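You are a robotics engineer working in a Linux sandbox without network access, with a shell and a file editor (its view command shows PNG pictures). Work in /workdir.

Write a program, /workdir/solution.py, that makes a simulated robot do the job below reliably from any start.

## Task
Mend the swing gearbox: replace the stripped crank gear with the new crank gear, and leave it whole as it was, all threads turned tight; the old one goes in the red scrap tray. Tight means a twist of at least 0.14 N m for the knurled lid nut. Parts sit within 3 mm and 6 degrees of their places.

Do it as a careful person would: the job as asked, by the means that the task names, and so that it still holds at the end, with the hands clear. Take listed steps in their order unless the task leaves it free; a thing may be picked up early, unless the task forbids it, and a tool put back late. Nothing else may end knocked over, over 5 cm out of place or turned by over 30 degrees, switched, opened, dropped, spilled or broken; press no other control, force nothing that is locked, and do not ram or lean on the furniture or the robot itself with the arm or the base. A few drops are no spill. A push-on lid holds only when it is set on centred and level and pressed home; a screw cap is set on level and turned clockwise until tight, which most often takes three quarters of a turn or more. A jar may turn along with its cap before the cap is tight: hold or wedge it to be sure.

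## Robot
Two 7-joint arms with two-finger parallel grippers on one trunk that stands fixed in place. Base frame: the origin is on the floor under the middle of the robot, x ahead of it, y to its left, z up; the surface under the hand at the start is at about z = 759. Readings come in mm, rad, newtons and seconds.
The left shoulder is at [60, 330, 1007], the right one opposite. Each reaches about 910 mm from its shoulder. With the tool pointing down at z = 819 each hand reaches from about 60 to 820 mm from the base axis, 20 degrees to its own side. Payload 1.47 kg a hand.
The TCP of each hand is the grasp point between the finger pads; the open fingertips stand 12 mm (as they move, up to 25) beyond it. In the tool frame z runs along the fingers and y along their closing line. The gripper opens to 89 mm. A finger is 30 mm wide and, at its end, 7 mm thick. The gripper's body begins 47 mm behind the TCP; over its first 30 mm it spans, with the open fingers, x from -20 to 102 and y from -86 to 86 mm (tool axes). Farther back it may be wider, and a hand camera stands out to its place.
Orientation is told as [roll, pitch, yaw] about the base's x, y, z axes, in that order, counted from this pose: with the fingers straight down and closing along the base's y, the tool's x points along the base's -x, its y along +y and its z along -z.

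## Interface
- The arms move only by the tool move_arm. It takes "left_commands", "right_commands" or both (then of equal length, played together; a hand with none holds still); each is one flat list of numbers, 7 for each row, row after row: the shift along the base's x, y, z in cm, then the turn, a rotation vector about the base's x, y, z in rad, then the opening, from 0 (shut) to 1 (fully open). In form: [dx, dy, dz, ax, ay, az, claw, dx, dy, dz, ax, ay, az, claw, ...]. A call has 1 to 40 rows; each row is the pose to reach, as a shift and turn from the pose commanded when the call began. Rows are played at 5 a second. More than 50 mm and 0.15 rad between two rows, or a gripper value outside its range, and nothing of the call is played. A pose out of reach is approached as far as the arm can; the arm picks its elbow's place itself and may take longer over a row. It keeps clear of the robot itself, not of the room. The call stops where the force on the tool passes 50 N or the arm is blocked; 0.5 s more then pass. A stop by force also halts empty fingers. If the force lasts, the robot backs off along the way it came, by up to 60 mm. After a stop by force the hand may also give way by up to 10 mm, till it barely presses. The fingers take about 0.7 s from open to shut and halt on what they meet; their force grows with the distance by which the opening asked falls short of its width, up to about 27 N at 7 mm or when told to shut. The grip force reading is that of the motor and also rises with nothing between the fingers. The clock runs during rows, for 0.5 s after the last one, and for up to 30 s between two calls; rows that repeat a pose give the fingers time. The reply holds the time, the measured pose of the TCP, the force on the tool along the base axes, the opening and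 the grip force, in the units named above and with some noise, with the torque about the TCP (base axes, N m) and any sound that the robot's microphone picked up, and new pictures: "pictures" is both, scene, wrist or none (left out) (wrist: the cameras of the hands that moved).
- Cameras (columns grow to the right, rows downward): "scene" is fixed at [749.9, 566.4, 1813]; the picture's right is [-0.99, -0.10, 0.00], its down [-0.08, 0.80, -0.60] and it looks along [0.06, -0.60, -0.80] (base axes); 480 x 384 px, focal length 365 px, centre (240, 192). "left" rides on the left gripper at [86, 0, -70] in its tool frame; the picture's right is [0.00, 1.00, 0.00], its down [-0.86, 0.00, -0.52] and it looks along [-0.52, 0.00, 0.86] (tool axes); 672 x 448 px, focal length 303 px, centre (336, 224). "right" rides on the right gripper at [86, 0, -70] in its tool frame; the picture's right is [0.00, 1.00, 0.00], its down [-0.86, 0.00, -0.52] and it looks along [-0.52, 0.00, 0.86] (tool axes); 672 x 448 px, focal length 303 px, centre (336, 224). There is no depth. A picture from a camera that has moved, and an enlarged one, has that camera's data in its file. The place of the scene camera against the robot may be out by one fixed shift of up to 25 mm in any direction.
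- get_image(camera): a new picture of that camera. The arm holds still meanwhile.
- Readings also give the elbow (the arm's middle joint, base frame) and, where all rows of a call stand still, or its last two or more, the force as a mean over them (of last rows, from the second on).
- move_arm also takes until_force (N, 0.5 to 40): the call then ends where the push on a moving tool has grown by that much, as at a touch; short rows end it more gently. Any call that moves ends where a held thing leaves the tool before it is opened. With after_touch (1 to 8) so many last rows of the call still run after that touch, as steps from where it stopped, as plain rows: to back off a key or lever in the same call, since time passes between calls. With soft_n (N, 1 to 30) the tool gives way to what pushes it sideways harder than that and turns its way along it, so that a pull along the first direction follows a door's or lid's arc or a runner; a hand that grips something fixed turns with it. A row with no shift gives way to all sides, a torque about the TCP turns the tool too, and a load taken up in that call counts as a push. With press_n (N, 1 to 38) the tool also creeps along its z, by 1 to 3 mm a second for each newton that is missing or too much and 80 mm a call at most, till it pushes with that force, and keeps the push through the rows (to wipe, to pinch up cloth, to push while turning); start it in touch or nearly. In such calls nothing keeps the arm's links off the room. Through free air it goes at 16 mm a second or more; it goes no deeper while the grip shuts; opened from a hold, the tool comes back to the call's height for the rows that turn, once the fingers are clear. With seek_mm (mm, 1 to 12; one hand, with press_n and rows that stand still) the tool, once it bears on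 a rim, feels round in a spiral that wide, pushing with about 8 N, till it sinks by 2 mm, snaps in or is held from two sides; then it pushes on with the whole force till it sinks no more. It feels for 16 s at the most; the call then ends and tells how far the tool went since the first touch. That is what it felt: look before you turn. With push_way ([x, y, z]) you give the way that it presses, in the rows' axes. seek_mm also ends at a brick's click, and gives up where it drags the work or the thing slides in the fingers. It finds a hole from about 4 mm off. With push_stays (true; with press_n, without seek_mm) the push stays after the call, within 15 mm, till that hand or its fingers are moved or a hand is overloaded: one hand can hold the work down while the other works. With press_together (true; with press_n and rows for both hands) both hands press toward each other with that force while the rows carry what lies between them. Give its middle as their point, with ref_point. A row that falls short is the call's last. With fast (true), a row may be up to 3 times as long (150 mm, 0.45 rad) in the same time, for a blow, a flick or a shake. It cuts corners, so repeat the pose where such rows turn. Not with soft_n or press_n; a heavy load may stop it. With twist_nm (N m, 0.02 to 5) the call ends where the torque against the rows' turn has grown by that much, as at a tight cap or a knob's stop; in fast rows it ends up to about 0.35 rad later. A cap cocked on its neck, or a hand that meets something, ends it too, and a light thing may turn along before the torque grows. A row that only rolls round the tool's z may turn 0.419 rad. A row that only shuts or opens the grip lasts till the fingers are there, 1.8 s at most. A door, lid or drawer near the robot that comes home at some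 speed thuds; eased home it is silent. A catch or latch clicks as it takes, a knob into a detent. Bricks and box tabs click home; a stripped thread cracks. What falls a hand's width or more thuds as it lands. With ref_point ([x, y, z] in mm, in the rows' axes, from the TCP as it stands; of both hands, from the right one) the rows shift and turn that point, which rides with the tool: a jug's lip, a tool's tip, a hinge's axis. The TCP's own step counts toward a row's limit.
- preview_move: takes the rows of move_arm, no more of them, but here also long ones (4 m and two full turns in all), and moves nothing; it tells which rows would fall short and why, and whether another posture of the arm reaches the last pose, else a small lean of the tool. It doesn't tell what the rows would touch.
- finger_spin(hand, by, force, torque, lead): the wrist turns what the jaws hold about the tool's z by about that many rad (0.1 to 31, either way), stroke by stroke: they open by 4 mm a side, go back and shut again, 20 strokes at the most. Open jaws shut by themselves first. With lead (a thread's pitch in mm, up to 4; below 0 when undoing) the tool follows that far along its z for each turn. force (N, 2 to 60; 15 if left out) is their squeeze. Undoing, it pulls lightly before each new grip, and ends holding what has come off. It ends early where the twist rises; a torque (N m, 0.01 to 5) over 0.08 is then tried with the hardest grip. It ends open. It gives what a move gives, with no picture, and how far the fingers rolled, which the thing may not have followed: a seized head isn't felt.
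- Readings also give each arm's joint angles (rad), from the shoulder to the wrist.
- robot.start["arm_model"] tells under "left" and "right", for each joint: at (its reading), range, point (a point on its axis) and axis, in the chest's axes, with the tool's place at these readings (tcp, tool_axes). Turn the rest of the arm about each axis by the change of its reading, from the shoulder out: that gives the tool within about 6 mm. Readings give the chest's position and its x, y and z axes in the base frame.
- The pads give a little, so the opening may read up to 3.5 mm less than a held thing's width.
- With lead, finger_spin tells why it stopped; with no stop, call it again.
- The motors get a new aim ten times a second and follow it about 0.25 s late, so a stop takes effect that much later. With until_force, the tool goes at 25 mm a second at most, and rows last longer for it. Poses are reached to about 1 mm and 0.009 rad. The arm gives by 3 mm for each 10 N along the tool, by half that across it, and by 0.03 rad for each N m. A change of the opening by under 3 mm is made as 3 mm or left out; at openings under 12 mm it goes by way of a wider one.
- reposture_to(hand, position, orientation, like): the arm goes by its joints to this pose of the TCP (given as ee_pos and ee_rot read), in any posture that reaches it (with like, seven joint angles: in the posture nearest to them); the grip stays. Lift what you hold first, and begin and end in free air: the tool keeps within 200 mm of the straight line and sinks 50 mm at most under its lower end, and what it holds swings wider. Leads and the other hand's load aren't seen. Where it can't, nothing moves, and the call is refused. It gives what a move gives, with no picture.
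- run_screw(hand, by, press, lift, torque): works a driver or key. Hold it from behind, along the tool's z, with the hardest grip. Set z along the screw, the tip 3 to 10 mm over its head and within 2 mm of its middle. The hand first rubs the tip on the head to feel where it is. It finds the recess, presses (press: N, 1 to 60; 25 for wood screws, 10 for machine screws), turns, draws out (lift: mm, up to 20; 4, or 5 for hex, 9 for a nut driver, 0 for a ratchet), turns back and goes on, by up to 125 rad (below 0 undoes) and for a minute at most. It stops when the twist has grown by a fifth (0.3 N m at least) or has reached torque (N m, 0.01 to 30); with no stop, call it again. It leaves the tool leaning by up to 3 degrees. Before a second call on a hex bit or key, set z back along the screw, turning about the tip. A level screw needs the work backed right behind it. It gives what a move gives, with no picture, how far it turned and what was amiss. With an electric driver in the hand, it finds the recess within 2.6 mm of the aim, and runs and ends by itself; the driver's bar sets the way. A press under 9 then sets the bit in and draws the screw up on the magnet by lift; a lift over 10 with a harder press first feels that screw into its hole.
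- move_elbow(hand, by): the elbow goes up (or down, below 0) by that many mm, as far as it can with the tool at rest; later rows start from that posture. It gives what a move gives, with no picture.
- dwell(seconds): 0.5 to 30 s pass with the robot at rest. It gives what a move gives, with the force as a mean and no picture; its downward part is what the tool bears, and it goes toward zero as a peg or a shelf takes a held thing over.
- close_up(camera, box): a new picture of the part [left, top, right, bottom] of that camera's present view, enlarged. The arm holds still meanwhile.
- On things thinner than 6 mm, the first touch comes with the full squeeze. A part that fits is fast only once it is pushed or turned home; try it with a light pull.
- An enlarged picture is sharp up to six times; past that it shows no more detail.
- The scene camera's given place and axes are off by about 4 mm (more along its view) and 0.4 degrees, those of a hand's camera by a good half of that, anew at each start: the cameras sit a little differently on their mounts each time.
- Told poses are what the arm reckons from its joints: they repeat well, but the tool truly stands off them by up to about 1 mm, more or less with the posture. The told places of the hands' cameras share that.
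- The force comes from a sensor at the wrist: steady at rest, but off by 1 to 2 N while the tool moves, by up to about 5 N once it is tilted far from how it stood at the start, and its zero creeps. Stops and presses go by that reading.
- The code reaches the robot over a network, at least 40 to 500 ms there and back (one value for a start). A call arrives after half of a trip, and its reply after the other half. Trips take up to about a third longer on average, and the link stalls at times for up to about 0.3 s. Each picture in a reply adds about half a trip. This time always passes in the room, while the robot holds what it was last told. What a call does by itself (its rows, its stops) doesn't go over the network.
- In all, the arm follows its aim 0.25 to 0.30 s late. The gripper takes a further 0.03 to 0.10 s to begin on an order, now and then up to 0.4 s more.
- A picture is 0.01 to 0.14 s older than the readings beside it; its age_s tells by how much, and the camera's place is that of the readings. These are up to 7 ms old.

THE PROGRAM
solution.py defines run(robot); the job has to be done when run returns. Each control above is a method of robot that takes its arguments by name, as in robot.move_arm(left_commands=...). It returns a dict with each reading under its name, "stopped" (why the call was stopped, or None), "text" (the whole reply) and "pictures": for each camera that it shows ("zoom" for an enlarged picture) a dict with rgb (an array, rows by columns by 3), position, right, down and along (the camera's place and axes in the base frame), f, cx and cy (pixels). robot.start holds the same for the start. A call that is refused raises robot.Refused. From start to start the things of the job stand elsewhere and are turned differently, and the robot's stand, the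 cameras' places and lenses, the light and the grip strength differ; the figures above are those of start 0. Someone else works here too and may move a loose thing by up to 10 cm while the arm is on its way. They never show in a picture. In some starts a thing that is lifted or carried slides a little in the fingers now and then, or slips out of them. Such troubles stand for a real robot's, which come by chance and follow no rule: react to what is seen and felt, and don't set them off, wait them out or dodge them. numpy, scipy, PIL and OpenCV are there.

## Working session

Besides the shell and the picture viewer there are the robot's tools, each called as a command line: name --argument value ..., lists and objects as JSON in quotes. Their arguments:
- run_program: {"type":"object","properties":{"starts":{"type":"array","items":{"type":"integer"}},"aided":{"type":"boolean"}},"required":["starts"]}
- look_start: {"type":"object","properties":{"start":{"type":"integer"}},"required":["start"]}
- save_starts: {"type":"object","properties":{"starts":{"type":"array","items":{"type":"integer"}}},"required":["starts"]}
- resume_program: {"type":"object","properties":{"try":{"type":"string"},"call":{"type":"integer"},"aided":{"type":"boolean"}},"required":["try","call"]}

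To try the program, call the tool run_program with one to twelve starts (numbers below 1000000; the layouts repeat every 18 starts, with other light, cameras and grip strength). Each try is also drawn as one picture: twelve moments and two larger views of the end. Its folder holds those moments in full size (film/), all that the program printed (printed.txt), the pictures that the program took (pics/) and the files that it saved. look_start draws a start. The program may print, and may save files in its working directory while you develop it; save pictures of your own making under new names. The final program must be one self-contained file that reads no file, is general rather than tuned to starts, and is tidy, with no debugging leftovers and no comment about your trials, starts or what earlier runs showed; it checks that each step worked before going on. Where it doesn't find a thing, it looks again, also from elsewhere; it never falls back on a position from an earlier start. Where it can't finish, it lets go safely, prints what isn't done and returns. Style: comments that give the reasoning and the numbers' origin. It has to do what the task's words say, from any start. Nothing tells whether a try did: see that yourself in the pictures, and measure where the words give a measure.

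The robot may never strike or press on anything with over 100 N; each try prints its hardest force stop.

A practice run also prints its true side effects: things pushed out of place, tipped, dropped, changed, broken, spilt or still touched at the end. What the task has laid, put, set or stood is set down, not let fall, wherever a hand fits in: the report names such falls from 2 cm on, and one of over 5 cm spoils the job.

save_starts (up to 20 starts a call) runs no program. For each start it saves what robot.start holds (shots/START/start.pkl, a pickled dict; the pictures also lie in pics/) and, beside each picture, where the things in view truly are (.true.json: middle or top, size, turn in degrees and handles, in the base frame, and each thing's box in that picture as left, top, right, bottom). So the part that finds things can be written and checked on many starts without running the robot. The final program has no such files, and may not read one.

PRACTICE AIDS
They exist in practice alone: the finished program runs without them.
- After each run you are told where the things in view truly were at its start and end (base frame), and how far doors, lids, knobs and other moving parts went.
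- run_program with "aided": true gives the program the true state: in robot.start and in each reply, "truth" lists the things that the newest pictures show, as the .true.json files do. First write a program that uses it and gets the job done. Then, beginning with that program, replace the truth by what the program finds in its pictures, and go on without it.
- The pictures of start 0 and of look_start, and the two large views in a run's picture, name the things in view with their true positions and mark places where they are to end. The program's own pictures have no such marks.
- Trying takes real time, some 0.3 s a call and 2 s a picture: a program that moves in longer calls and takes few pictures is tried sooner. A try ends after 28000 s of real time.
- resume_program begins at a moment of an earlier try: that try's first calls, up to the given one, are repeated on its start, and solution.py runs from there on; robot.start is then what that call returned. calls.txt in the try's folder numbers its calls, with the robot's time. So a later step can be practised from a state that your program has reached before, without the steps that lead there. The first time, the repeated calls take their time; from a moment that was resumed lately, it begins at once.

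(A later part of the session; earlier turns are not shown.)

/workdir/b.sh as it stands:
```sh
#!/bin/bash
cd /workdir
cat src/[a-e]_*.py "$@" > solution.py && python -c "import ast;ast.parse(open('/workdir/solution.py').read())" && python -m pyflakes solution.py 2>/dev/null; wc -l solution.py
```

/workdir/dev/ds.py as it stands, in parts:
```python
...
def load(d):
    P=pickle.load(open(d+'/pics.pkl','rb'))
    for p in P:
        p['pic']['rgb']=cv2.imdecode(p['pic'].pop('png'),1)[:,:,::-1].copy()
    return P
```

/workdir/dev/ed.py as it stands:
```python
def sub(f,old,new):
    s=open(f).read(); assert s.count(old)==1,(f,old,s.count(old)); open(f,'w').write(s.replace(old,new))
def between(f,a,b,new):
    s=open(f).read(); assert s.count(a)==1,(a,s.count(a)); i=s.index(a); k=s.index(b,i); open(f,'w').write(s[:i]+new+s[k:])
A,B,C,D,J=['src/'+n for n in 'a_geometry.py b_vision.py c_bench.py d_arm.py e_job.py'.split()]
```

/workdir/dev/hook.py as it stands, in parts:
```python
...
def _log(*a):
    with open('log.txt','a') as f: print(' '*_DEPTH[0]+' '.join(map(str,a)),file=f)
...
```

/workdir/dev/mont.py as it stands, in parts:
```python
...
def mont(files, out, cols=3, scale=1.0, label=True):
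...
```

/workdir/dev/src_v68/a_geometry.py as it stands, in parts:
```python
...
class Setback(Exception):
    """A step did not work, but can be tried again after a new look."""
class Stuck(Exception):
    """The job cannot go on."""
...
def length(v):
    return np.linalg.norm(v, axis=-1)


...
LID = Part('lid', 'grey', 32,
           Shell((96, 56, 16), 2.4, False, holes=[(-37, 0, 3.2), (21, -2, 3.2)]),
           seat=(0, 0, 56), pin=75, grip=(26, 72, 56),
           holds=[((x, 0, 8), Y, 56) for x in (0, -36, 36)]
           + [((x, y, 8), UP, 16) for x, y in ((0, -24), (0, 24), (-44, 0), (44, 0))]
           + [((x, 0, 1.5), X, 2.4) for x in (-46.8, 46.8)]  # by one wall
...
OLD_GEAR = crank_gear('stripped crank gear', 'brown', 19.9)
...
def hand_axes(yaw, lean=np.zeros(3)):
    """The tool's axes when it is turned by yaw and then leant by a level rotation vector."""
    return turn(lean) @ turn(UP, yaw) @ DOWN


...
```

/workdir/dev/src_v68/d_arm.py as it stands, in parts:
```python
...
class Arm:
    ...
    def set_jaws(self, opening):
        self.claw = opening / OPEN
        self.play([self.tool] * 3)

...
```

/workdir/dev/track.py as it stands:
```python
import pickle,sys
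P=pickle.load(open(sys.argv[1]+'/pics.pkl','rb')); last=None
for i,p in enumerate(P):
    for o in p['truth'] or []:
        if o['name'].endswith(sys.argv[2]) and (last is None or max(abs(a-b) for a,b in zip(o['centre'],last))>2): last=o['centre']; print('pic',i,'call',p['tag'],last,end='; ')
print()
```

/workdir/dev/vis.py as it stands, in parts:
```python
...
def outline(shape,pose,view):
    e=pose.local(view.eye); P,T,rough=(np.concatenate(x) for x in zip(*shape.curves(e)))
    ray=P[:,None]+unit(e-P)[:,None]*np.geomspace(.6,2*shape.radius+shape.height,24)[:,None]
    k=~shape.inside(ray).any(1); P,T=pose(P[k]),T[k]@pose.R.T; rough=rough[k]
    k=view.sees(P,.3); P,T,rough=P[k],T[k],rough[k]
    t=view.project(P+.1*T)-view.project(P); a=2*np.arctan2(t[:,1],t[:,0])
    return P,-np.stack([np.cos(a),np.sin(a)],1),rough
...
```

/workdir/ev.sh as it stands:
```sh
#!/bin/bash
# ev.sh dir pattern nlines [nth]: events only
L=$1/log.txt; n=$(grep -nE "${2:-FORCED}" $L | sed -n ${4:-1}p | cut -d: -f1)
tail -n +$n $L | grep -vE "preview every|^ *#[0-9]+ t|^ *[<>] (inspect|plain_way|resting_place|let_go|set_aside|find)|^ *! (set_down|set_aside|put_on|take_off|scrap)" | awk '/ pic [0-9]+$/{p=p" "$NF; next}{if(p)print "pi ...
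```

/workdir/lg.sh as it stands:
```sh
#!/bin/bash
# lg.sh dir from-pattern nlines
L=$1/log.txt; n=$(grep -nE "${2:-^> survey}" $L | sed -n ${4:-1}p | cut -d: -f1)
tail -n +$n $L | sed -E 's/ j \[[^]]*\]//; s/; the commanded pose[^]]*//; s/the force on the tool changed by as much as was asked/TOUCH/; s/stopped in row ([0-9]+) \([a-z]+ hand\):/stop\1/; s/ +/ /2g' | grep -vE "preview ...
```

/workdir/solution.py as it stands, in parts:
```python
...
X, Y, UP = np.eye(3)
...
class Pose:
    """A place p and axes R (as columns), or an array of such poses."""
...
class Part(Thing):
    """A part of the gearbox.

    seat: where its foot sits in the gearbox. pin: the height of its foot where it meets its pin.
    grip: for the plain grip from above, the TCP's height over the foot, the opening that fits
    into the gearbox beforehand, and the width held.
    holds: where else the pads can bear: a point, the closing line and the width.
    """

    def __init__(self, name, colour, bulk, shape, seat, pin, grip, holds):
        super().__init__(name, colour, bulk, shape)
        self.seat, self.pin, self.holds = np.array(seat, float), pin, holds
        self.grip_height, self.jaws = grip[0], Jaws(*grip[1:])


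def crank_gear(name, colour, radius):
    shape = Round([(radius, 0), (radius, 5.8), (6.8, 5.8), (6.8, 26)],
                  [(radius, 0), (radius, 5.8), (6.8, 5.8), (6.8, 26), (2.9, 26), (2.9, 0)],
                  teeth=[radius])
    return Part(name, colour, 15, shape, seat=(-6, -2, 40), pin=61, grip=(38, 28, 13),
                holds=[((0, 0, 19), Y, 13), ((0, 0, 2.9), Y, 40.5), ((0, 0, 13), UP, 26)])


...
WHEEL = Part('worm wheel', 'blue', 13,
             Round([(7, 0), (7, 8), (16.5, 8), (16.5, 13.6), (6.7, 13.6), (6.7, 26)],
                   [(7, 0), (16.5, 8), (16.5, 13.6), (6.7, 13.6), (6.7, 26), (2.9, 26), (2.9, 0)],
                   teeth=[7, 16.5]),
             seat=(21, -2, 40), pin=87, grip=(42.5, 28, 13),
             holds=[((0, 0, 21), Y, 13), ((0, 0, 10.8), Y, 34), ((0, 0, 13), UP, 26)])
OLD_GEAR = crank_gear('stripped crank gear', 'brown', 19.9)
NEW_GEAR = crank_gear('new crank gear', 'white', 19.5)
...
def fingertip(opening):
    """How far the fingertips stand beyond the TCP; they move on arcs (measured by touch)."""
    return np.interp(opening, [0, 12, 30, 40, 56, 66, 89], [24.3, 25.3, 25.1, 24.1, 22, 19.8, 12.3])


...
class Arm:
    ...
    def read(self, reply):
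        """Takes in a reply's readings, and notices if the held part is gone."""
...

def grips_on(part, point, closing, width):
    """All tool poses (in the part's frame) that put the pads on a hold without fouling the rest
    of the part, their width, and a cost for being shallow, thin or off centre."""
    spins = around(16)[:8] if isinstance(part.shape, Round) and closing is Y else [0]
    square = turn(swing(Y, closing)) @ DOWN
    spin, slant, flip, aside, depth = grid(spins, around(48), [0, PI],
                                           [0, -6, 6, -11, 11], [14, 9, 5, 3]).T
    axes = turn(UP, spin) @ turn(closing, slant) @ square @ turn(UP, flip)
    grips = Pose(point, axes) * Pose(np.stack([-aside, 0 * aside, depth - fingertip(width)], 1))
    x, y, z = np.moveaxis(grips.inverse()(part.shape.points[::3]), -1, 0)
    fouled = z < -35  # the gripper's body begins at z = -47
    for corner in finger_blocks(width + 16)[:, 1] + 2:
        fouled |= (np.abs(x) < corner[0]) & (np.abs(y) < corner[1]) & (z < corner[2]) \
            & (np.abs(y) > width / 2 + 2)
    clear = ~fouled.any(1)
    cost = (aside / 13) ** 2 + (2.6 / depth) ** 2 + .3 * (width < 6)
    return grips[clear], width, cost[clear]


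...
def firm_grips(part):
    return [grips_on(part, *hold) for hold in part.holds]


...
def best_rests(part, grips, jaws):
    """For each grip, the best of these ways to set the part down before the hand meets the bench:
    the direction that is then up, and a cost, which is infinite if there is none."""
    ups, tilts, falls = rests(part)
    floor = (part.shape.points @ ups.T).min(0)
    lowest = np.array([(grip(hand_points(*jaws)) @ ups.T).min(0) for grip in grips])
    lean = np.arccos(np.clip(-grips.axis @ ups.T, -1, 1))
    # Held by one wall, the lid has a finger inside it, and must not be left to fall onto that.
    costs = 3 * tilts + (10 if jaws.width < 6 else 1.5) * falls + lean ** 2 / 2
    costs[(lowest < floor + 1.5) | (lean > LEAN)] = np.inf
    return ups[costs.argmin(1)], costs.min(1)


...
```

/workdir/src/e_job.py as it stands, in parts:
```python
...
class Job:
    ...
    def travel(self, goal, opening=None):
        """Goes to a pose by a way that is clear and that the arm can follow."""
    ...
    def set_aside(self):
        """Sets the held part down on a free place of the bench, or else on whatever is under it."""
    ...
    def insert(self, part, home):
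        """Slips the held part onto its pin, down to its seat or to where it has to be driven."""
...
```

```bash
cd /workdir; ./ev.sh runs/080_start3014 "FORCED" 24 2; echo; ./ev.sh runs/080_start3006 "FORCED" 24 1; ls dev/*.py
```

```text
FORCED DROP new crank gear [-35.91 24.22 130.76]
! insert Setback('dropped') 
> put_on new crank gear 
pics 32 33 34 35 36 37
recognise new crank gear [605.31 -20.28 812.4 ] 0.91 <[621.5 -21.7 818.6] yaw 154 lean 59> ERR [-1.3 -0.08 -0.12]
recognise new crank gear [612.81 -31.53 819.9 ] 0.57 <[624.3 -24.3 825.5] yaw 170 lean 65> ERR [ 0.73 -3.13 8.09]
pics 38 39 40
recognise new crank gear [609.06 -24.03 812.4 ] 0.94 <[621.3 -22.2 818.9] yaw 154 lean 58> ERR [-1.47 -0.62 0.04]
recognise new crank gear [612.81 -1.53 857.4 ] 0.40 <[613.4 3.3 848.4] hd 88 tilt 105.0> ERR [ 0.9 9.77 33.08]
pics 41 42 43
recognise new crank gear [485.31 -42.78 782.4 ] 0.26 <[496.6 -48.7 787.2] yaw 88 lean 62> ERR [-115.53 -18.26 -30.88]
recognise new crank gear [515.31 -50.28 774.9 ] 0.17 <[502.2 -46.5 761.4] hd 100 tilt 102.4> ERR [-109.74 -40.18 -53.37]
pics 44 45 46
recognise new crank gear [626.06 -9.63 834.9 ] 0.61 <[623.8 -22.3 821.2] yaw 2 lean 72> ERR [-0.6 -3.39 5.31]
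recognise new crank gear [656.06 1.62 772.4 ] 0.37 <[653.6 11.3 785.3] hd -91 tilt 71.1> ERR [ 41.64 42.62 -22.51]
pics 47 48 49
recognise new crank gear [722.92 95.33 767.4 ] 0.09 <[739.5 88.6 781.8] yaw 179 lean 59> ERR [116.38 107.84 -36.83]
recognise new crank gear [722.92 95.33 772.4 ] 0.09 <[739.6 88.5 781.8] yaw 179 lean 59> ERR [116.42 107.79 -36.91]
pics 50 51 52 53 54
recognise new crank gear [590.31 -24.03 834.9 ] 0.38 <[601.3 -22.4 832. ] yaw -177 lean 55> ERR [-0.03 -3.64 12.64]
recognise new crank gear [620.31 5.97 767.4 ] 0.27 <[619.5 8.2 779.2] hd -91 tilt 72.0> ERR [ 7.35 39.57 -28.77]
pics 55 56 57
recognise new crank gear [583.26 113.42 774.9 ] 0.59 <[582.4 106.4 770.8] yaw -16 lean 3> ERR [-29.28 124.88 -54.19]
recognise new crank gear [583.26 113.42 772.4 ] 0.60 <[582.1 106.7 770.8] yaw 122 lean 3> ERR [-30.05 125.01 -54.2 ]

FORCED DROP knob [ 39.94 -52.53 109.22]
> take_off knob 
pics 10 11 12 13 14 15
recognise knob [407.1 86.29 767.4 ] 0.25 <[381.1 73.1 768.6] hd -21 tilt 90.5> ERR [-191.15 171.89 -13.52]
recognise knob [427.1 103.79 767.4 ] 0.04 <[436.3 116. 758.7] hd -109 tilt 38.1> ERR [-151.26 203.48 -12.24]
pics 16 17 18
recognise knob [ 804.6 -298.71 767.4 ] 0.63 <[ 784.9 -290. 763. ] hd -4 tilt 78.8> ERR [ 212.64 -193.08 -16.29]
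recognise knob [ 797.1 -296.21 767.4 ] 0.57 <[ 784.9 -290. 763. ] hd -4 tilt 78.6> ERR [ 212.64 -193.05 -16.27]
pics 19 20 21
recognise knob [ 662.1 -133.71 857.4 ] 0.29 <[ 652.9 -115.4 855.9] hd -70 tilt 55.9> ERR [ 69.33 -30.72 81.74]
recognise knob [ 649.6 -118.71 857.4 ] 0.15 <[ 658.8 -117.7 863.7] hd 6 tilt 100.0> ERR [ 59.13 -19.88 79.22]
pics 22 23 24
recognise knob [572.9 -9.01 832.4 ] 0.41 <[557.7 -9.6 832.4] hd 3 tilt 57.9> ERR [-16.49 86.46 57.82]
recognise knob [560.4 10.99 773.4 ] 0.25 <[556.1 26.3 774.8] hd -77 tilt 62.0> ERR [-27.36 110.17 -0.67]
pics 25 26 27
recognise knob [607.68 -59.72 832.4 ] 0.24 <[626. -69.3 849.2] yaw 179 lean 57> ERR [28.22 26.73 59.59]
recognise knob [607.68 -62.22 847.4 ] 0.30 <[616.8 -71.3 856.9] yaw 92 lean 55> ERR [30.7 36.26 66.91]
pics 28 29 30 31 32
recognise knob [577.1 -98.71 857.4 ] 0.49 <[594.4 -95.8 856.4] hd -165 tilt 63.8> ERR [-4.16 -0.04 80.58]
recognise knob [582.1 -93.71 772.4 ] 0.22 <[585.3 -96. 795. ] yaw 4 lean 6> ERR [-0.2 1.48 -0.91]
pics 33 34 35
recognise knob [399.6 -66.21 772.4 ] 0.28 <[399.7 -77.7 762.4] hd 159 tilt 34.9> ERR [-191.31 24.58 -8.09]
recognise knob [419.6 -56.21 772.4 ] 0.30 <[431.3 -67.9 761.4] hd -175 tilt 74.6> ERR [-168.24 28.07 -16.88]
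pics 36 37 38 39 40 41 42
dev/aided.py
dev/aided2.py
dev/drop.py
dev/drophook.py
dev/ds.py
dev/dv.py
dev/e1.py
dev/ed.py
dev/ev.py
dev/gainhook.py
dev/hook.py
dev/hv.py
dev/joints.py
dev/lib0.py
dev/margins.py
dev/mont.py
dev/nut.py
dev/nv.py
dev/oj.py
dev/recs.py
dev/shifts.py
dev/solution_baseline.py
dev/track.py
dev/vis.py
dev/wide.py
```

```bash
cd /workdir; cat dev/mont.py | head -30; python dev/mont.py runs/080_start3014 35 36 37 38 39 40 2>&1 | tail -2
```

```text
import sys, cv2, numpy as np
def mont(files, out, cols=3, scale=1.0, label=True):
    ims=[cv2.imread(f) if isinstance(f,str) else f for f in files]
    h=max(i.shape[0] for i in ims); w=max(i.shape[1] for i in ims)
    rows=(len(ims)+cols-1)//cols
    M=np.zeros((rows*h,cols*w,3),np.uint8)
    for k,i in enumerate(ims):
        i=i.copy()
        if label and isinstance(files[k],str): cv2.putText(i,files[k][-34:],(4,16),0,0.5,(0,255,255),1)
        M[(k//cols)*h:(k//cols)*h+i.shape[0],(k%cols)*w:(k%cols)*w+i.shape[1]]=i
    if scale!=1: M=cv2.resize(M,None,fx=scale,fy=scale,interpolation=cv2.INTER_AREA if scale<1 else cv2.INTER_CUBIC)
    cv2.imwrite(out,M)
if __name__=='__main__':
    mont(sys.argv[4:],sys.argv[1],int(sys.argv[2]),float(sys.argv[3]))
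          ^^^^^^^
AttributeError: 'NoneType' object has no attribute 'shape'
```

```bash
cd /workdir; cat > dev/pm.py <<'E'
import sys,pickle,cv2,numpy as np
sys.path.insert(0,'dev')
from mont import mont
P=pickle.load(open(sys.argv[1]+'/pics.pkl','rb'))
ims=[]
for i in map(int,sys.argv[2:]):
    im=cv2.imdecode(P[i]['pic']['png'],1); im=cv2.resize(im,(672,448)); cv2.putText(im,str(i),(5,20),0,.7,(0,255,255),2); ims.append(im)
mont(ims,'/tmp/m.png',3,.62 if len(ims)>2 else 1)
E
python dev/pm.py runs/080_start3014 35 36 37 38 39 40; cp /tmp/m.png /tmp/m1.png; python dev/pm.py runs/080_start3006 10 11 12 30 31 32
```

```text
(no output)
```

View /tmp/m1.png

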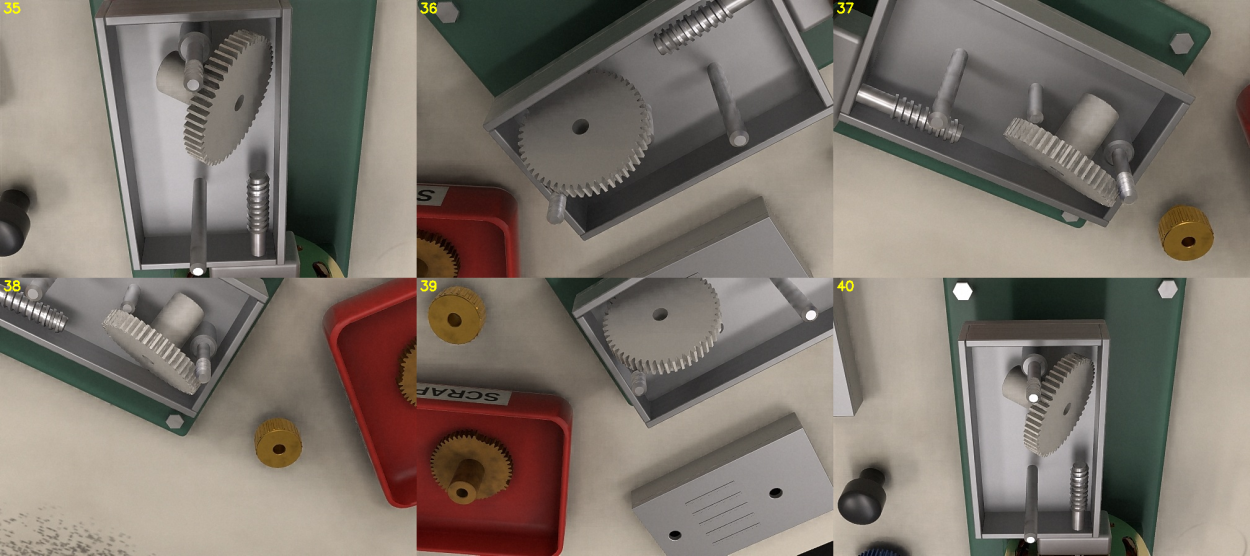

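View /tmp/m.png

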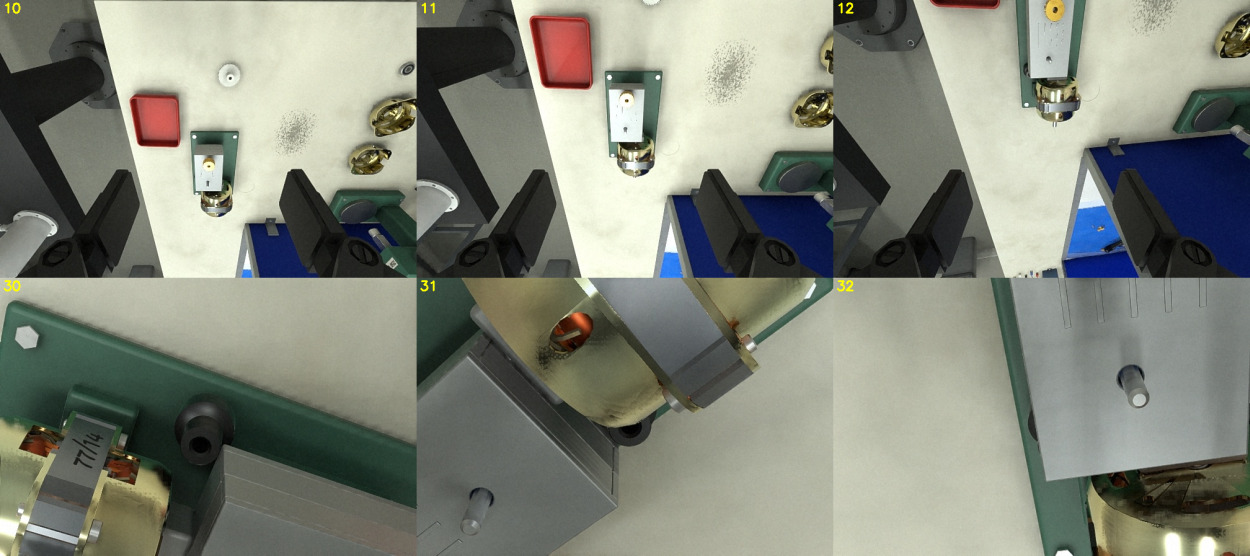

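```bash
cd /workdir; sed -n 80,120p dev/hook.py; head -30 dev/drop.py; ls runs/080_start3014; python -c "
import pickle;s=pickle.load(open('runs/080_start3014/state.pkl','rb'));print(type(s), s.keys() if hasattr(s,'keys') else len(s))"
```

```text
def _i(s,robot): _JOB[0]=s; _init(s,robot)
Job.__init__=_i
_run=run
def run(robot):
    try: _run(_Proxy(robot))
    except Exception:
        _log(_tb.format_exc()); print(_tb.format_exc()[-600:])
    finally:
        j=_JOB[0]
        _pickle.dump(_PICS,open('pics.pkl','wb'))
        _pickle.dump(dict(cal={a.side:(a.white,a.shift) for a in j.arms},frame=j.frame and (j.frame.p,j.frame.R)),open('state.pkl','wb'))
        print('calls',_CALLS[0],'clock',_CLOCK[0],'cpu',round(_time.process_time()))
import numpy as np, cv2, pickle, time
from scipy.spatial.transform import Rotation as Rot
np.set_printoptions(suppress=True,precision=2,linewidth=200)
PI=np.pi
def log(*a):
    with open('log.txt','a') as f: print(*a,file=f)
class Lost(Exception): pass
class Arm:
    def __init__(s,robot,side):
        s.robot,s.side=robot,side; s.sign=1 if side=='left' else -1
        s.shoulder=np.array([60,330*s.sign]); s.take(robot.start); s.sync(); s.claw=1.0; s.held=None; s.n=0
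    def take(s,r):
        s.r=r; s.pos=np.array(r[s.side+'_ee_pos']); s.rot=Rot.from_euler('xyz',r[s.side+'_ee_rot']); s.width=r[s.side+'_width']; s.force=np.array(r[s.side+'_ft_force'])
    def az(s,p): d=np.array(p[:2])-s.shoulder; return np.arctan2(d[1],d[0])
    def sync(s):
        s.aim=s.pos.copy(); s.aimR=s.rot
        y=s.rot.as_euler('xyz')[2]; g=s.az(s.pos)+s.sign*(PI+s.r[s.side+'_joint angles'][6])
        s.yaw=y+2*PI*np.round((g-y)/2/PI)
    def near_yaw(s,y,p): return y+2*PI*np.round((s.az(p)+s.sign*PI-y)/2/PI)
    def go(s,p=None,yaw=None,w=None,step=45,hold=0,**k):
        p=s.aim if p is None else np.array(p,float); yaw=s.yaw if yaw is None else yaw
        if abs(yaw-s.yaw)>2.8:
            s.go((p+s.aim)/2,(yaw+s.yaw)/2,w,step); 
            return s.go(p,yaw,w,step,hold,**k)
        if w is not None: s.claw=min(1,w/88.7)
        R=Rot.from_euler('z',yaw); d=p-s.aim; rv=(R*s.aimR.inv()).as_rotvec()
        n=int(max(1,np.ceil(np.linalg.norm(d)/step),np.ceil(np.linalg.norm(rv)/0.145)))
        rows=[]
        for i in list(range(1,n+1))+[n]*hold: rows+=list(d*i/n/10)+list(rv*i/n)+[s.claw]
        s.take(s.robot.move_arm(**{s.side+'_commands':[float(x) for x in rows]},**k))
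calls.txt
film
film.png
log.txt
pics
pics.pkl
printed.txt
solution.py
state.pkl
<class 'dict'> dict_keys(['cal', 'frame'])
```

```bash
cd /workdir; python - <<'E'
exec(open('dev/ed.py').read())
sub(J,'''def grips_on(part, point, closing, width):''','''def grips_on(part, point, closing, width, rim=0):''')
sub(J,'''    grips = Pose(point, axes) * Pose(np.stack([-aside, 0 * aside, depth - fingertip(width)], 1))
''','''    tips = np.stack([-aside, 0 * aside, depth - rim], 1)
    grips = Pose(point, axes) * Pose(tips - UP * fingertip(width))
''')
sub(A,'''    holds: where else the pads can bear: a point, the closing line and the width.
''','''    holds: where else the pads can bear: a point, the closing line, the width and, for a pinch on
    a disc's faces, how far from the point its rim is.
''')
sub(A,'''                holds=[((0, 0, 19), Y, 13), ((0, 0, 2.9), Y, 40.5), ((0, 0, 13), UP, 26)])''',
'''                holds=[((0, 0, 19), Y, 13), ((0, 0, 2.9), Y, 40.5), ((0, 0, 13), UP, 26),
                       ((0, 0, 2.9), UP, 5.8, 19)])''')
sub(A,'''             holds=[((0, 0, 21), Y, 13), ((0, 0, 10.8), Y, 34), ((0, 0, 13), UP, 26)])''',
'''             holds=[((0, 0, 21), Y, 13), ((0, 0, 10.8), Y, 34), ((0, 0, 13), UP, 26),
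                    ((0, 0, 10.8), UP, 5.6, 16)])''')
sub(J,'''    # Held by one wall, the lid has a finger inside it, and must not be left to fall onto that.
''','''    # Held by a wall or a rim, a part has a finger under it, and must not be left to fall onto that.
''')
E
./b.sh; cat > /tmp/t.py <<'E'
exec(open('solution.py').read())
np.set_printoptions(suppress=True,precision=2)
for p in (NEW_GEAR,WHEEL):
    for g,w,c in firm_grips(p): print(p.name,w,len(c),c.min() if len(c) else None)
E
python /tmp/t.py; ./b.sh dev/hook.py dev/drophook.py
```

```text
1869 solution.py
new crank gear 13 3740 0.0834567901234568
new crank gear 40.5 15360 0.03448979591836735
new crank gear 26 1920 0.03448979591836735
new crank gear 5.8 1440 0.3834567901234568
worm wheel 13 1162 0.27040000000000003
worm wheel 34 15360 0.03448979591836735
worm wheel 26 1920 0.03448979591836735
worm wheel 5.6 960 0.5704
1994 solution.py
```

run_program --starts '[3014]' --aided true

```text
start 3014: the program ran to its end; ended at 823 s after 361 calls; force stops 0; side effects: swing wheel on the floor; picture: runs/081_start3014/film.png
truly, at the start (base frame, mm): new crank gear middle [699.0, 95.0, 772.0], turned -138.0 degrees; gearbox lid middle [610.0, -42.0, 823.0], turned -90.0 degrees; knurled lid nut middle [610.0, -5.0, 841.0], turned -90.0 degrees; swing knob middle [608.0, -63.0, 847.0], turned -90.0 degrees; swing scrap top [586.0, 112.0, 763.0], turned 53.0 degrees; red scrap tray middle [586.0, 112.0, 771.0], turned 53.0 degrees
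truly, at the end (base frame, mm): new crank gear middle [608.0, -36.0, 812.0], turned 91.0 degrees; worm wheel middle [385.0, -179.0, 13.0], turned 84.0 degrees; gearbox lid middle [496.0, 11.0, 767.0], turned -90.0 degrees; knurled lid nut middle [651.0, 59.0, 769.0], turned -70.0 degrees; swing knob middle [529.0, -82.0, 773.0], turned -121.0 degrees; stripped crank gear middle [583.0, 111.0, 776.0], turned -90.0 degrees; swing scrap top [586.0, 112.0, 763.0], turned 53.0 degrees
truly, parts that move: press ram slides from 0 (shut) to 44 (open) mm: -0 at the start, -0 to -0 on the way, -0 at the end; press lever turns from 0 (shut) to 115 (open) degrees: -0 at the start, -0 to -0 on the way, -0 at the end
lift the worm wheel out: dropped
fit the new crank gear: dropped
fit the worm wheel: dropped
Giving up: the worm wheel is nowhere to be seen. Not done: fit the worm wheel; fit the lid; screw the lid nut tight; push the knob home; see that the stripped gear is still in the tray.
calls 361 clock 822.9 cpu 176
```

```bash
cd /workdir; grep -n "FORCED" runs/081_start3014/log.txt; ./lg.sh runs/081_start3014 "put_on worm wheel" 22; grep -h "FORCED" runs/07[0-9]*/log.txt runs/080*/log.txt | awk '{print $NF}' | tr -d ']' | sort -n | awk '{a[NR]=$1}END{print NR, a[1],a[int(NR/4)],a[int(NR/2)],a[int(3*NR/4)],a[NR]}'
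```

```text
171:   FORCED DROP worm wheel [101.64 -90.12  76.29]
369:  FORCED DROP new crank gear [-45.59  24.74 131.06]
456:  FORCED DROP worm wheel [ 51.91 -24.52 149.27]
> put_on worm wheel 
 > plain_way worm wheel 
 < plain_way <[ 0. 0. 42.5] yaw -30 lean 0> 0.0s 
 > take worm wheel <[ 0. 0. 42.5] yaw -30 lean 0> [28,13] 
  #265 t578.9 l 9r <[ 518.9 -193.4 847.3] yaw -105 lean 0> F [ 0.2 0.1 -0.2] w 28.3 e 110 
   judge inspect worm wheel 1.80 <[ 517.5 -193.1 759.1] hd -75 tilt 0.0> ERR [-1.53 -0.06 0.11] 
  #267 t580.6 l 2r <[ 516.9 -193.1 832.2] yaw -105 lean 0> F [ 0.3 0.1 -0.1] w 28.3 e 109 
  #268 t582.1 l 4r <[ 518.5 -192.4 831.4] yaw -105 lean 0> F [ 0.2 0.1 -0.3] w 28.3 e 108 
  #269 t583.6 l 4r <[ 517. -193.5 830.8] yaw -105 lean 0> F [ 0.3 0.1 -0.2] w 28.3 e 108 
  #270 t585.1 l 4r <[ 518.1 -193.3 832.2] yaw -105 lean 0> F [0.1 0.4 0.1] w 28.3 e 110 
  #271 t588.1 l 12r <[ 517. -193. 801.4] yaw -105 lean 0> F [ 0.4 0.1 -0.2] w 28.3 e 98 {'until_force': 5} 
  #272 t589.6 l 3r <[ 517. -193. 801.4] yaw -105 lean 0> F [ 0.4 0.1 -0.1] w 13.3 e 98 
  #273 t591.3 l 5r <[ 516.9 -192.8 811.2] yaw -105 lean 0> F [ 0.3 0.1 -0.5] w 13.3 e 102 {'until_force': 12} 
 > insert worm wheel <[606.4 -63.4 799.1] hd -90 tilt 0.0> 
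  #275 t592.5 l 2r <[ 516.8 -192.8 835.6] yaw -105 lean 0> F [ 0.5 0.2 -0.4] w 13.3 e 109 
  #276 t595.8 l 12r <[606.5 -63.5 902.8] yaw -90 lean 0> F [ 0.2 -0.1 0. ] w 25.6 e 150 ['heard: thud, thud']
  #277 t597.7 l 4r <[606.5 -63.3 902.7] yaw -90 lean 0> F [ 0.3 0.1 -0.2] w 0.0 e 150 
  FORCED DROP worm wheel [ 51.91 -24.52 149.27]
 ! insert Setback('dropped') 
! put_on Setback('dropped') 
> put_on worm wheel 
 > plain_way worm wheel 
46   89.18 109.22 143.61
```

```bash
cd /workdir; cat > dev/boxdrop.py <<'E'

# ---- drops over the open box (dev only) ----
_left={'new crank gear':3,'worm wheel':3}; _r=[None]
_insert=Job.insert
def _ins(s,part,home):
    if _r[0] is None: _r[0]=np.random.default_rng(int(s.robot.start['pictures']['scene']['rgb'].sum()))
    if _left.get(part.name,0)>0:
        _left[part.name]-=1; a=s.arm; axes=home.R@hand_axes(s.spin)
        q=[_r[0].uniform(-40,25),_r[0].uniform(-18,18),95]
        s.travel(Pose(s.frame(q)-axes@a.load.p,axes)); a.held=None; a.set_jaws(28); a.set_jaws(0)
        _log('FORCED DROP',part.name,np.array(q)); raise Setback('dropped')
    return _insert(s,part,home)
Job.insert=_ins
def _persist(self,task,step):
    n=0; out=[]
    try:
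        while n<4:
            try:
                if self.arm and self.arm.held: self.set_aside()
                return step()
            except Setback as e:
                out.append(str(e)); n+=str(e)!='dropped'
        raise Stuck('too often')
    finally:
        if out: print(task+':','; '.join(out))
Job.persist=_persist
_steps=Job.steps
Job.steps=lambda s:_steps(s)[:8]
E
./b.sh dev/hook.py dev/boxdrop.py
```

```text
1988 solution.py
```

run_program --starts '[3006,3007,3009,3011]' --aided true

```text
start 3006: the program ran to its end; ended at 1223 s after 484 calls; force stops 0; side effects: none; picture: runs/082_start3006/film.png
truly, at the start (base frame, mm): new crank gear middle [647.0, 138.0, 772.0], turned 40.0 degrees; gearbox lid middle [610.0, -42.0, 823.0], turned -90.0 degrees; knurled lid nut middle [610.0, -5.0, 841.0], turned -90.0 degrees; swing knob middle [608.0, -63.0, 847.0], turned -90.0 degrees; swing scrap top [505.0, 47.0, 763.0], turned -92.0 degrees; red scrap tray middle [505.0, 47.0, 771.0], turned -92.0 degrees
truly, at the end (base frame, mm): new crank gear middle [520.0, -91.0, 772.0], turned -93.0 degrees; worm wheel middle [533.0, -44.0, 772.0], turned -63.0 degrees; gearbox lid middle [722.0, 84.0, 767.0], turned -120.0 degrees; knurled lid nut middle [604.0, 83.0, 769.0], turned -56.0 degrees; swing knob middle [513.0, -129.0, 770.0], turned -15.0 degrees; stripped crank gear middle [507.0, 46.0, 776.0], turned -90.0 degrees; swing scrap top [505.0, 47.0, 763.0], turned -92.0 degrees
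truly, parts that move: press ram slides from 0 (shut) to 44 (open) mm: -0 at the start, -0 to -0 on the way, -0 at the end
fit the new crank gear: dropped; dropped; dropped; the fingers did not close on the new crank gear; there is no way to take hold of the new crank gear; there is no way to take hold of the new crank gear; there is no way to take hold of the new crank gear
Giving up: too often. Not done: fit the new crank gear; fit the worm wheel.
calls 484 clock 1222.8 cpu 331

start 3007: the program ran to its end; ended at 1675 s after 806 calls; force stops 0; side effects: none; picture: runs/082_start3007/film.png
truly, at the start (base frame, mm): new crank gear middle [674.0, 15.0, 772.0], turned -141.0 degrees; gearbox lid middle [610.0, -142.0, 823.0], turned -90.0 degrees; knurled lid nut middle [610.0, -105.0, 841.0], turned -90.0 degrees; swing knob middle [608.0, -163.0, 847.0], turned -90.0 degrees; swing scrap top [511.0, -113.0, 763.0], turned -101.0 degrees; red scrap tray middle [511.0, -113.0, 771.0], turned -101.0 degrees
truly, at the end (base frame, mm): new crank gear middle [608.0, -136.0, 812.0], turned -90.0 degrees; worm wheel middle [608.0, -163.0, 812.0], turned -45.0 degrees; gearbox lid middle [537.0, 35.0, 767.0], turned -114.0 degrees; knurled lid nut middle [605.0, -16.0, 769.0], turned 60.0 degrees; swing knob middle [897.0, 101.0, 770.0], turned -96.0 degrees; stripped crank gear middle [516.0, -108.0, 776.0], turned -75.0 degrees; swing scrap top [511.0, -113.0, 763.0], turned -101.0 degrees
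truly, parts that move: press ram slides from 0 (shut) to 44 (open) mm: -0 at the start, -0 to -0 on the way, -0 at the end
fit the new crank gear: dropped; dropped; dropped; it slipped out of the fingers
fit the worm wheel: dropped; dropped; dropped
The gearbox is mended.
calls 806 clock 1675.4 cpu 440

start 3009: the program ran to its end; ended at 1275 s after 683 calls; force stops 0; side effects: none; picture: runs/082_start3009/film.png
truly, at the start (base frame, mm): new crank gear middle [597.0, 90.0, 772.0], turned 138.0 degrees; gearbox lid middle [510.0, -92.0, 823.0], turned -90.0 degrees; knurled lid nut middle [510.0, -55.0, 841.0], turned -90.0 degrees; swing knob middle [508.0, -113.0, 847.0], turned -90.0 degrees; swing scrap top [502.0, 58.0, 763.0], turned 93.0 degrees; red scrap tray middle [502.0, 58.0, 771.0], turned 93.0 degrees
truly, at the end (base frame, mm): new crank gear middle [508.0, -86.0, 812.0], turned -131.0 degrees; worm wheel middle [508.0, -113.0, 812.0], turned 4.0 degrees; gearbox lid middle [397.0, -86.0, 767.0], turned -90.0 degrees; knurled lid nut middle [589.0, 34.0, 769.0], turned -90.0 degrees; swing knob middle [624.0, -2.0, 773.0], turned -75.0 degrees; stripped crank gear middle [504.0, 49.0, 776.0], turned -90.0 degrees; swing scrap top [502.0, 58.0, 763.0], turned 93.0 degrees
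truly, parts that move: press ram slides from 0 (shut) to 44 (open) mm: -0 at the start, -0 to -0 on the way, -0 at the end; press lever turns from 0 (shut) to 115 (open) degrees: -0 at the start, -0 to -0 on the way, -0 at the end; third second small parts rack drawer slides from 0 (shut) to 125 (open) mm: 0 at the start, 0 to 0 on the way, 0 at the end; bottom second small parts rack drawer slides from 0 (shut) to 125 (open) mm: 0 at the start, 0 to 0 on the way, 0 at the end; bottom left small parts rack drawer slides from 0 (shut) to 125 (open) mm: 0 at the start, 0 to 0 on the way, 0 at the end; third right small parts rack drawer slides from 0 (shut) to 125 (open) mm: 0 at the start, 0 to 0 on the way, 0 at the end; second right small parts rack drawer slides from 0 (shut) to 125 (open) mm: 0 at the start, 0 to 0 on the way, 0 at the end; third third small parts rack drawer slides from 0 (shut) to 125 (open) mm: 0 at the start, 0 to 0 on the way, 0 at the end
fit the new crank gear: dropped; dropped; dropped; something is in the way under the new crank gear; it slipped out of the fingers
fit the worm wheel: dropped; dropped; dropped; the fingers met something on their way to the worm wheel; the worm wheel is caught
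The gearbox is mended.
calls 683 clock 1274.8 cpu 189

start 3011: the program ran to its end; ended at 1423 s after 626 calls; force stops 0; side effects: swing wheel on the floor; picture: runs/082_start3011/film.png
truly, at the start (base frame, mm): new crank gear middle [468.0, 399.0, 772.0], turned 22.0 degrees; gearbox lid middle [567.0, 437.0, 823.0], turned -45.0 degrees; knurled lid nut middle [541.0, 463.0, 841.0], turned -45.0 degrees; swing knob middle [580.0, 421.0, 847.0], turned -45.0 degrees; swing scrap top [428.0, 561.0, 763.0], turned 173.0 degrees; red scrap tray middle [428.0, 561.0, 771.0], turned 173.0 degrees
truly, at the end (base frame, mm): new crank gear middle [561.0, 440.0, 812.0], turned 91.0 degrees; gearbox lid middle [535.0, 310.0, 767.0], turned -45.0 degrees; knurled lid nut middle [526.0, 539.0, 769.0], turned -20.0 degrees; swing knob middle [585.0, 582.0, 773.0], turned -30.0 degrees; stripped crank gear middle [441.0, 562.0, 776.0], turned -45.0 degrees; swing scrap top [428.0, 561.0, 763.0], turned 173.0 degrees; red scrap tray middle [428.0, 561.0, 771.0], turned 173.0 degrees
truly, parts that move: press ram slides from 0 (shut) to 44 (open) mm: -0 at the start, -0 to -0 on the way, -0 at the end; left front guard clip turns from 0 (shut) to 90 (open) degrees: 90 at the start, 90 to 90 on the way, 90 at the end
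fit the new crank gear: dropped; the new crank gear is not where it was; dropped; dropped; the fingers met something on their way to the new crank gear
fit the worm wheel: dropped; dropped
Giving up: the worm wheel is nowhere to be seen. Not done: fit the worm wheel.
calls 626 clock 1423.4 cpu 487
```

```bash
cd /workdir; ./ev.sh runs/082_start3006 "FORCED" 42 3; python dev/track.py runs/082_start3007 "swing knob" | head -20
```

```text
FORCED DROP new crank gear [ 7.38 -13.07 95. ]
> put_on new crank gear 
pics 64 65 66 67 68 69
recognise new crank gear [508.43 -89.96 767.5 ] 0.86 <[519. -88.8 765.2] yaw 121 lean 1> ERR [ 0.12 0.93 -19.8 ]
recognise new crank gear [530.93 -89.96 767.5 ] 0.93 <[519.1 -88.9 765.4] yaw 49 lean 2> ERR [ 0.06 1.43 -19.64]
pics 70 71 72
recognise new crank gear [512.18 -89.96 767.5 ] 0.95 <[518.9 -90.4 762.3] hd 73 tilt 19.9> ERR [0.63 3.98 2.49]
recognise new crank gear [519.68 -63.71 805. ] 0.36 <[524.9 -62.5 807.9] yaw 4 lean 14> ERR [ 4.01 30.03 23.27]
pics 73 74 75
recognise new crank gear [508.43 -89.96 767.5 ] 0.83 <[519.4 -89. 766.6] yaw 122 lean 2> ERR [ -0.09 0.75 -18.35]
recognise new crank gear [500.93 -86.21 767.5 ] 0.87 <[519.4 -89.2 765.8] yaw 179 lean 3> ERR [ 0.9 1.15 -19.14]
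pics 76 77 78
recognise new crank gear [503.28 44.79 775. ] 0.58 <[507. 47.5 769.9] yaw 73 lean 2> ERR [-11.74 137.84 -15.12]
recognise new crank gear [503.28 44.79 772.5 ] 0.59 <[506.9 47.5 770.2] yaw -121 lean 1> ERR [-11.78 137.39 -14.83]
pics 79 80 81
recognise new crank gear [659.43 135.66 767.5 ] 0.08 <[664.3 129.8 776. ] hd 18 tilt 94.5> ERR [132.56 217.36 2.93]
recognise new crank gear [659.43 135.66 772.5 ] 0.09 <[665.2 131.4 779.4] hd 17 tilt 97.0> ERR [133.47 219.43 5.82]
pics 82 83 84 85 86 87 88 89 90
recognise new crank gear [ 594.68 -108.71 857.5 ] 0.50 <[ 581.4 -111.2 867.4] hd -96 tilt 57.7> ERR [ 65.01 -10.5 102.3 ]
recognise new crank gear [624.68 -89.96 820. ] 0.31 <[630.4 -83. 842.1] yaw 4 lean 12> ERR [111.72 9.75 57.39]
> shift new crank gear 
> take new crank gear <[-18.2 0. 18.1] yaw 0 lean 23> [52.50,40.50] 
pics 91
judge inspect new crank gear 0.64 <[519.2 -90.7 763. ] hd 81 tilt 14.1> ERR [0.51 2.42 3.58] 
! take Setback('the fingers did not close on the new crank gear') 
! shift Setback('the fingers did not close on the new crank gear') 
> put_on new crank gear 
pics 92 93 94 95 96 97
recognise new crank gear [508.43 -93.71 767.5 ] 0.98 <[519.6 -90.2 765.5] yaw -49 lean 3> ERR [ -0.13 0.17 -19.48]
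> shift new crank gear 
! shift Setback('there is no way to take hold of the new crank gear') 
> put_on new crank gear 
pics 98 99 100 101 102 103
recognise new crank gear [508.43 -93.71 767.5 ] 0.98 <[519.3 -89.9 765.1] yaw 166 lean 2> ERR [ -0.99 1.35 -19.92]
> shift new crank gear 
! shift Setback('there is no way to take hold of the new crank gear') 
> put_on new crank gear 
pics 104 105 106 107 108 109
recognise new crank gear [508.43 -93.71 767.5 ] 1.01 <[519.4 -90.2 765.4] yaw -154 lean 3> ERR [ -1.21 0.66 -19.54]
> shift new crank gear 
! shift Setback('there is no way to take hold of the new crank gear') 
> withdraw left 
pic 0 call 5 [608.0, -163.0, 847.0]; pic 10 call 53 [713.0, -100.0, 773.0]; pic 136 call 642 [897.0, 101.0, 770.0]; 
```

```bash
cd /workdir; python dev/pm.py runs/082_start3006 67 68 69 101 102 103; cp /tmp/m.png /tmp/m1.png;  grep -n "FORCED\|pic 13[5-7]$\|> shift\|^> put_on" runs/082_start3007/log.txt | tail -22
```

```text
430: FORCED DROP new crank gear [-29.72   0.5   95.  ]
432:> put_on new crank gear 
553: > shift new crank gear 
622: FORCED DROP new crank gear [-24.   -10.32  95.  ]
624:> put_on new crank gear 
649: > shift new crank gear 
675:> put_on new crank gear 
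700: > shift new crank gear 
762:> put_on worm wheel 
781: FORCED DROP worm wheel [-22.87 -14.45  95.  ]
783:> put_on worm wheel 
807: > shift worm wheel 
859: > shift worm wheel 
911:   #626 pic 135
926: FORCED DROP worm wheel [10.93  4.27 95.  ]
928:> put_on worm wheel 
934:   #642 pic 136
937:   #645 pic 137
972: FORCED DROP worm wheel [-15.49  -9.8   95.  ]
974:> put_on worm wheel 
998: > shift worm wheel 
1049: > shift worm wheel 
```

View /tmp/m1.png

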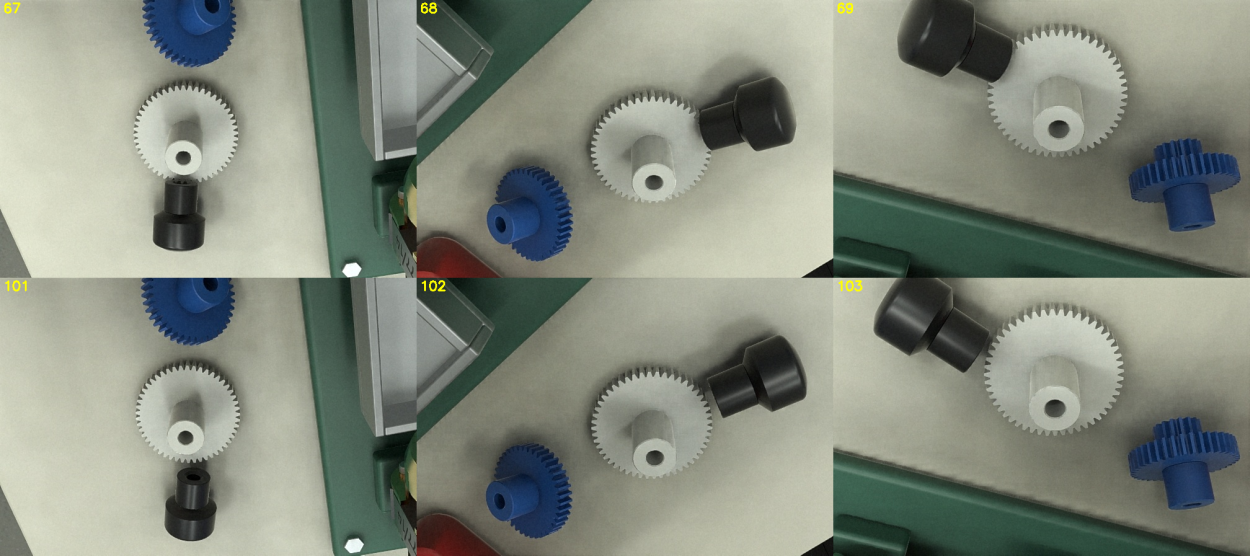

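```bash
cd /workdir; python - <<'E'
exec(open('dev/ed.py').read())
between(C,"        # The open box has the lid's size and colour","            points = pose(part.shape.points)\n            amiss",'''        # The open box has the lid's size and colour, and the two crank gears have one outline.
        other = self.where.get({OLD_GEAR: NEW_GEAR, NEW_GEAR: OLD_GEAR}.get(part))
        double = self.frame(48 * UP) if part is LID else other and other(part.shape.middle)

        def rate(pose):
            miss = np.inf if double is None else pose(part.shape.middle) - double
            if length(miss * np.array([1, 1, part is LID])) < 9:
                return 2.
''')
E
sed -n '/def doubt/,/return rate/p' src/c_bench.py; grep -h "> take .*,5\.[68]" runs/082*/log.txt
```

```text
    def doubt(self, part):
        """A function that rates how unlikely it is for the part to lie in a pose: in mid-air, sunk
        into something, or just where something else is that looks like it."""
        supports, props = self.supports(part), ndimage.grey_dilation(self.solids(part), 3)
        # The open box has the lid's size and colour, and the two crank gears have one outline.
        other = self.where.get({OLD_GEAR: NEW_GEAR, NEW_GEAR: OLD_GEAR}.get(part))
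        double = self.frame(48 * UP) if part is LID else other and other(part.shape.middle)

        def rate(pose):
            miss = np.inf if double is None else pose(part.shape.middle) - double
            if length(miss * np.array([1, 1, part is LID])) < 9:
                return 2.
            points = pose(part.shape.points)
            amiss = max(self.gap(props, points), -self.gap(supports, points))
            return np.clip(.03 * (amiss - 3), 0, .3)
        return rate
  > take new crank gear <[-38.8   0.    2.9] hd 90 tilt 90.0> [13.80,5.80] 
  > take new crank gear <[-38.8   6.    2.9] hd 90 tilt 90.0> [13.80,5.80] 
  > take new crank gear <[-40.8   0.    2.9] hd 90 tilt 90.0> [17.80,5.80] 
  > take worm wheel <[-27.4  25.5  10.8] hd -150 tilt 90.0> [17.60,5.60] 
  > take worm wheel <[-30.9  22.5  10.8] hd -135 tilt 90.0> [17.60,5.60] 
  > take new crank gear <[-38.8   6.    2.9] hd 90 tilt 90.0> [13.80,5.80] 
```

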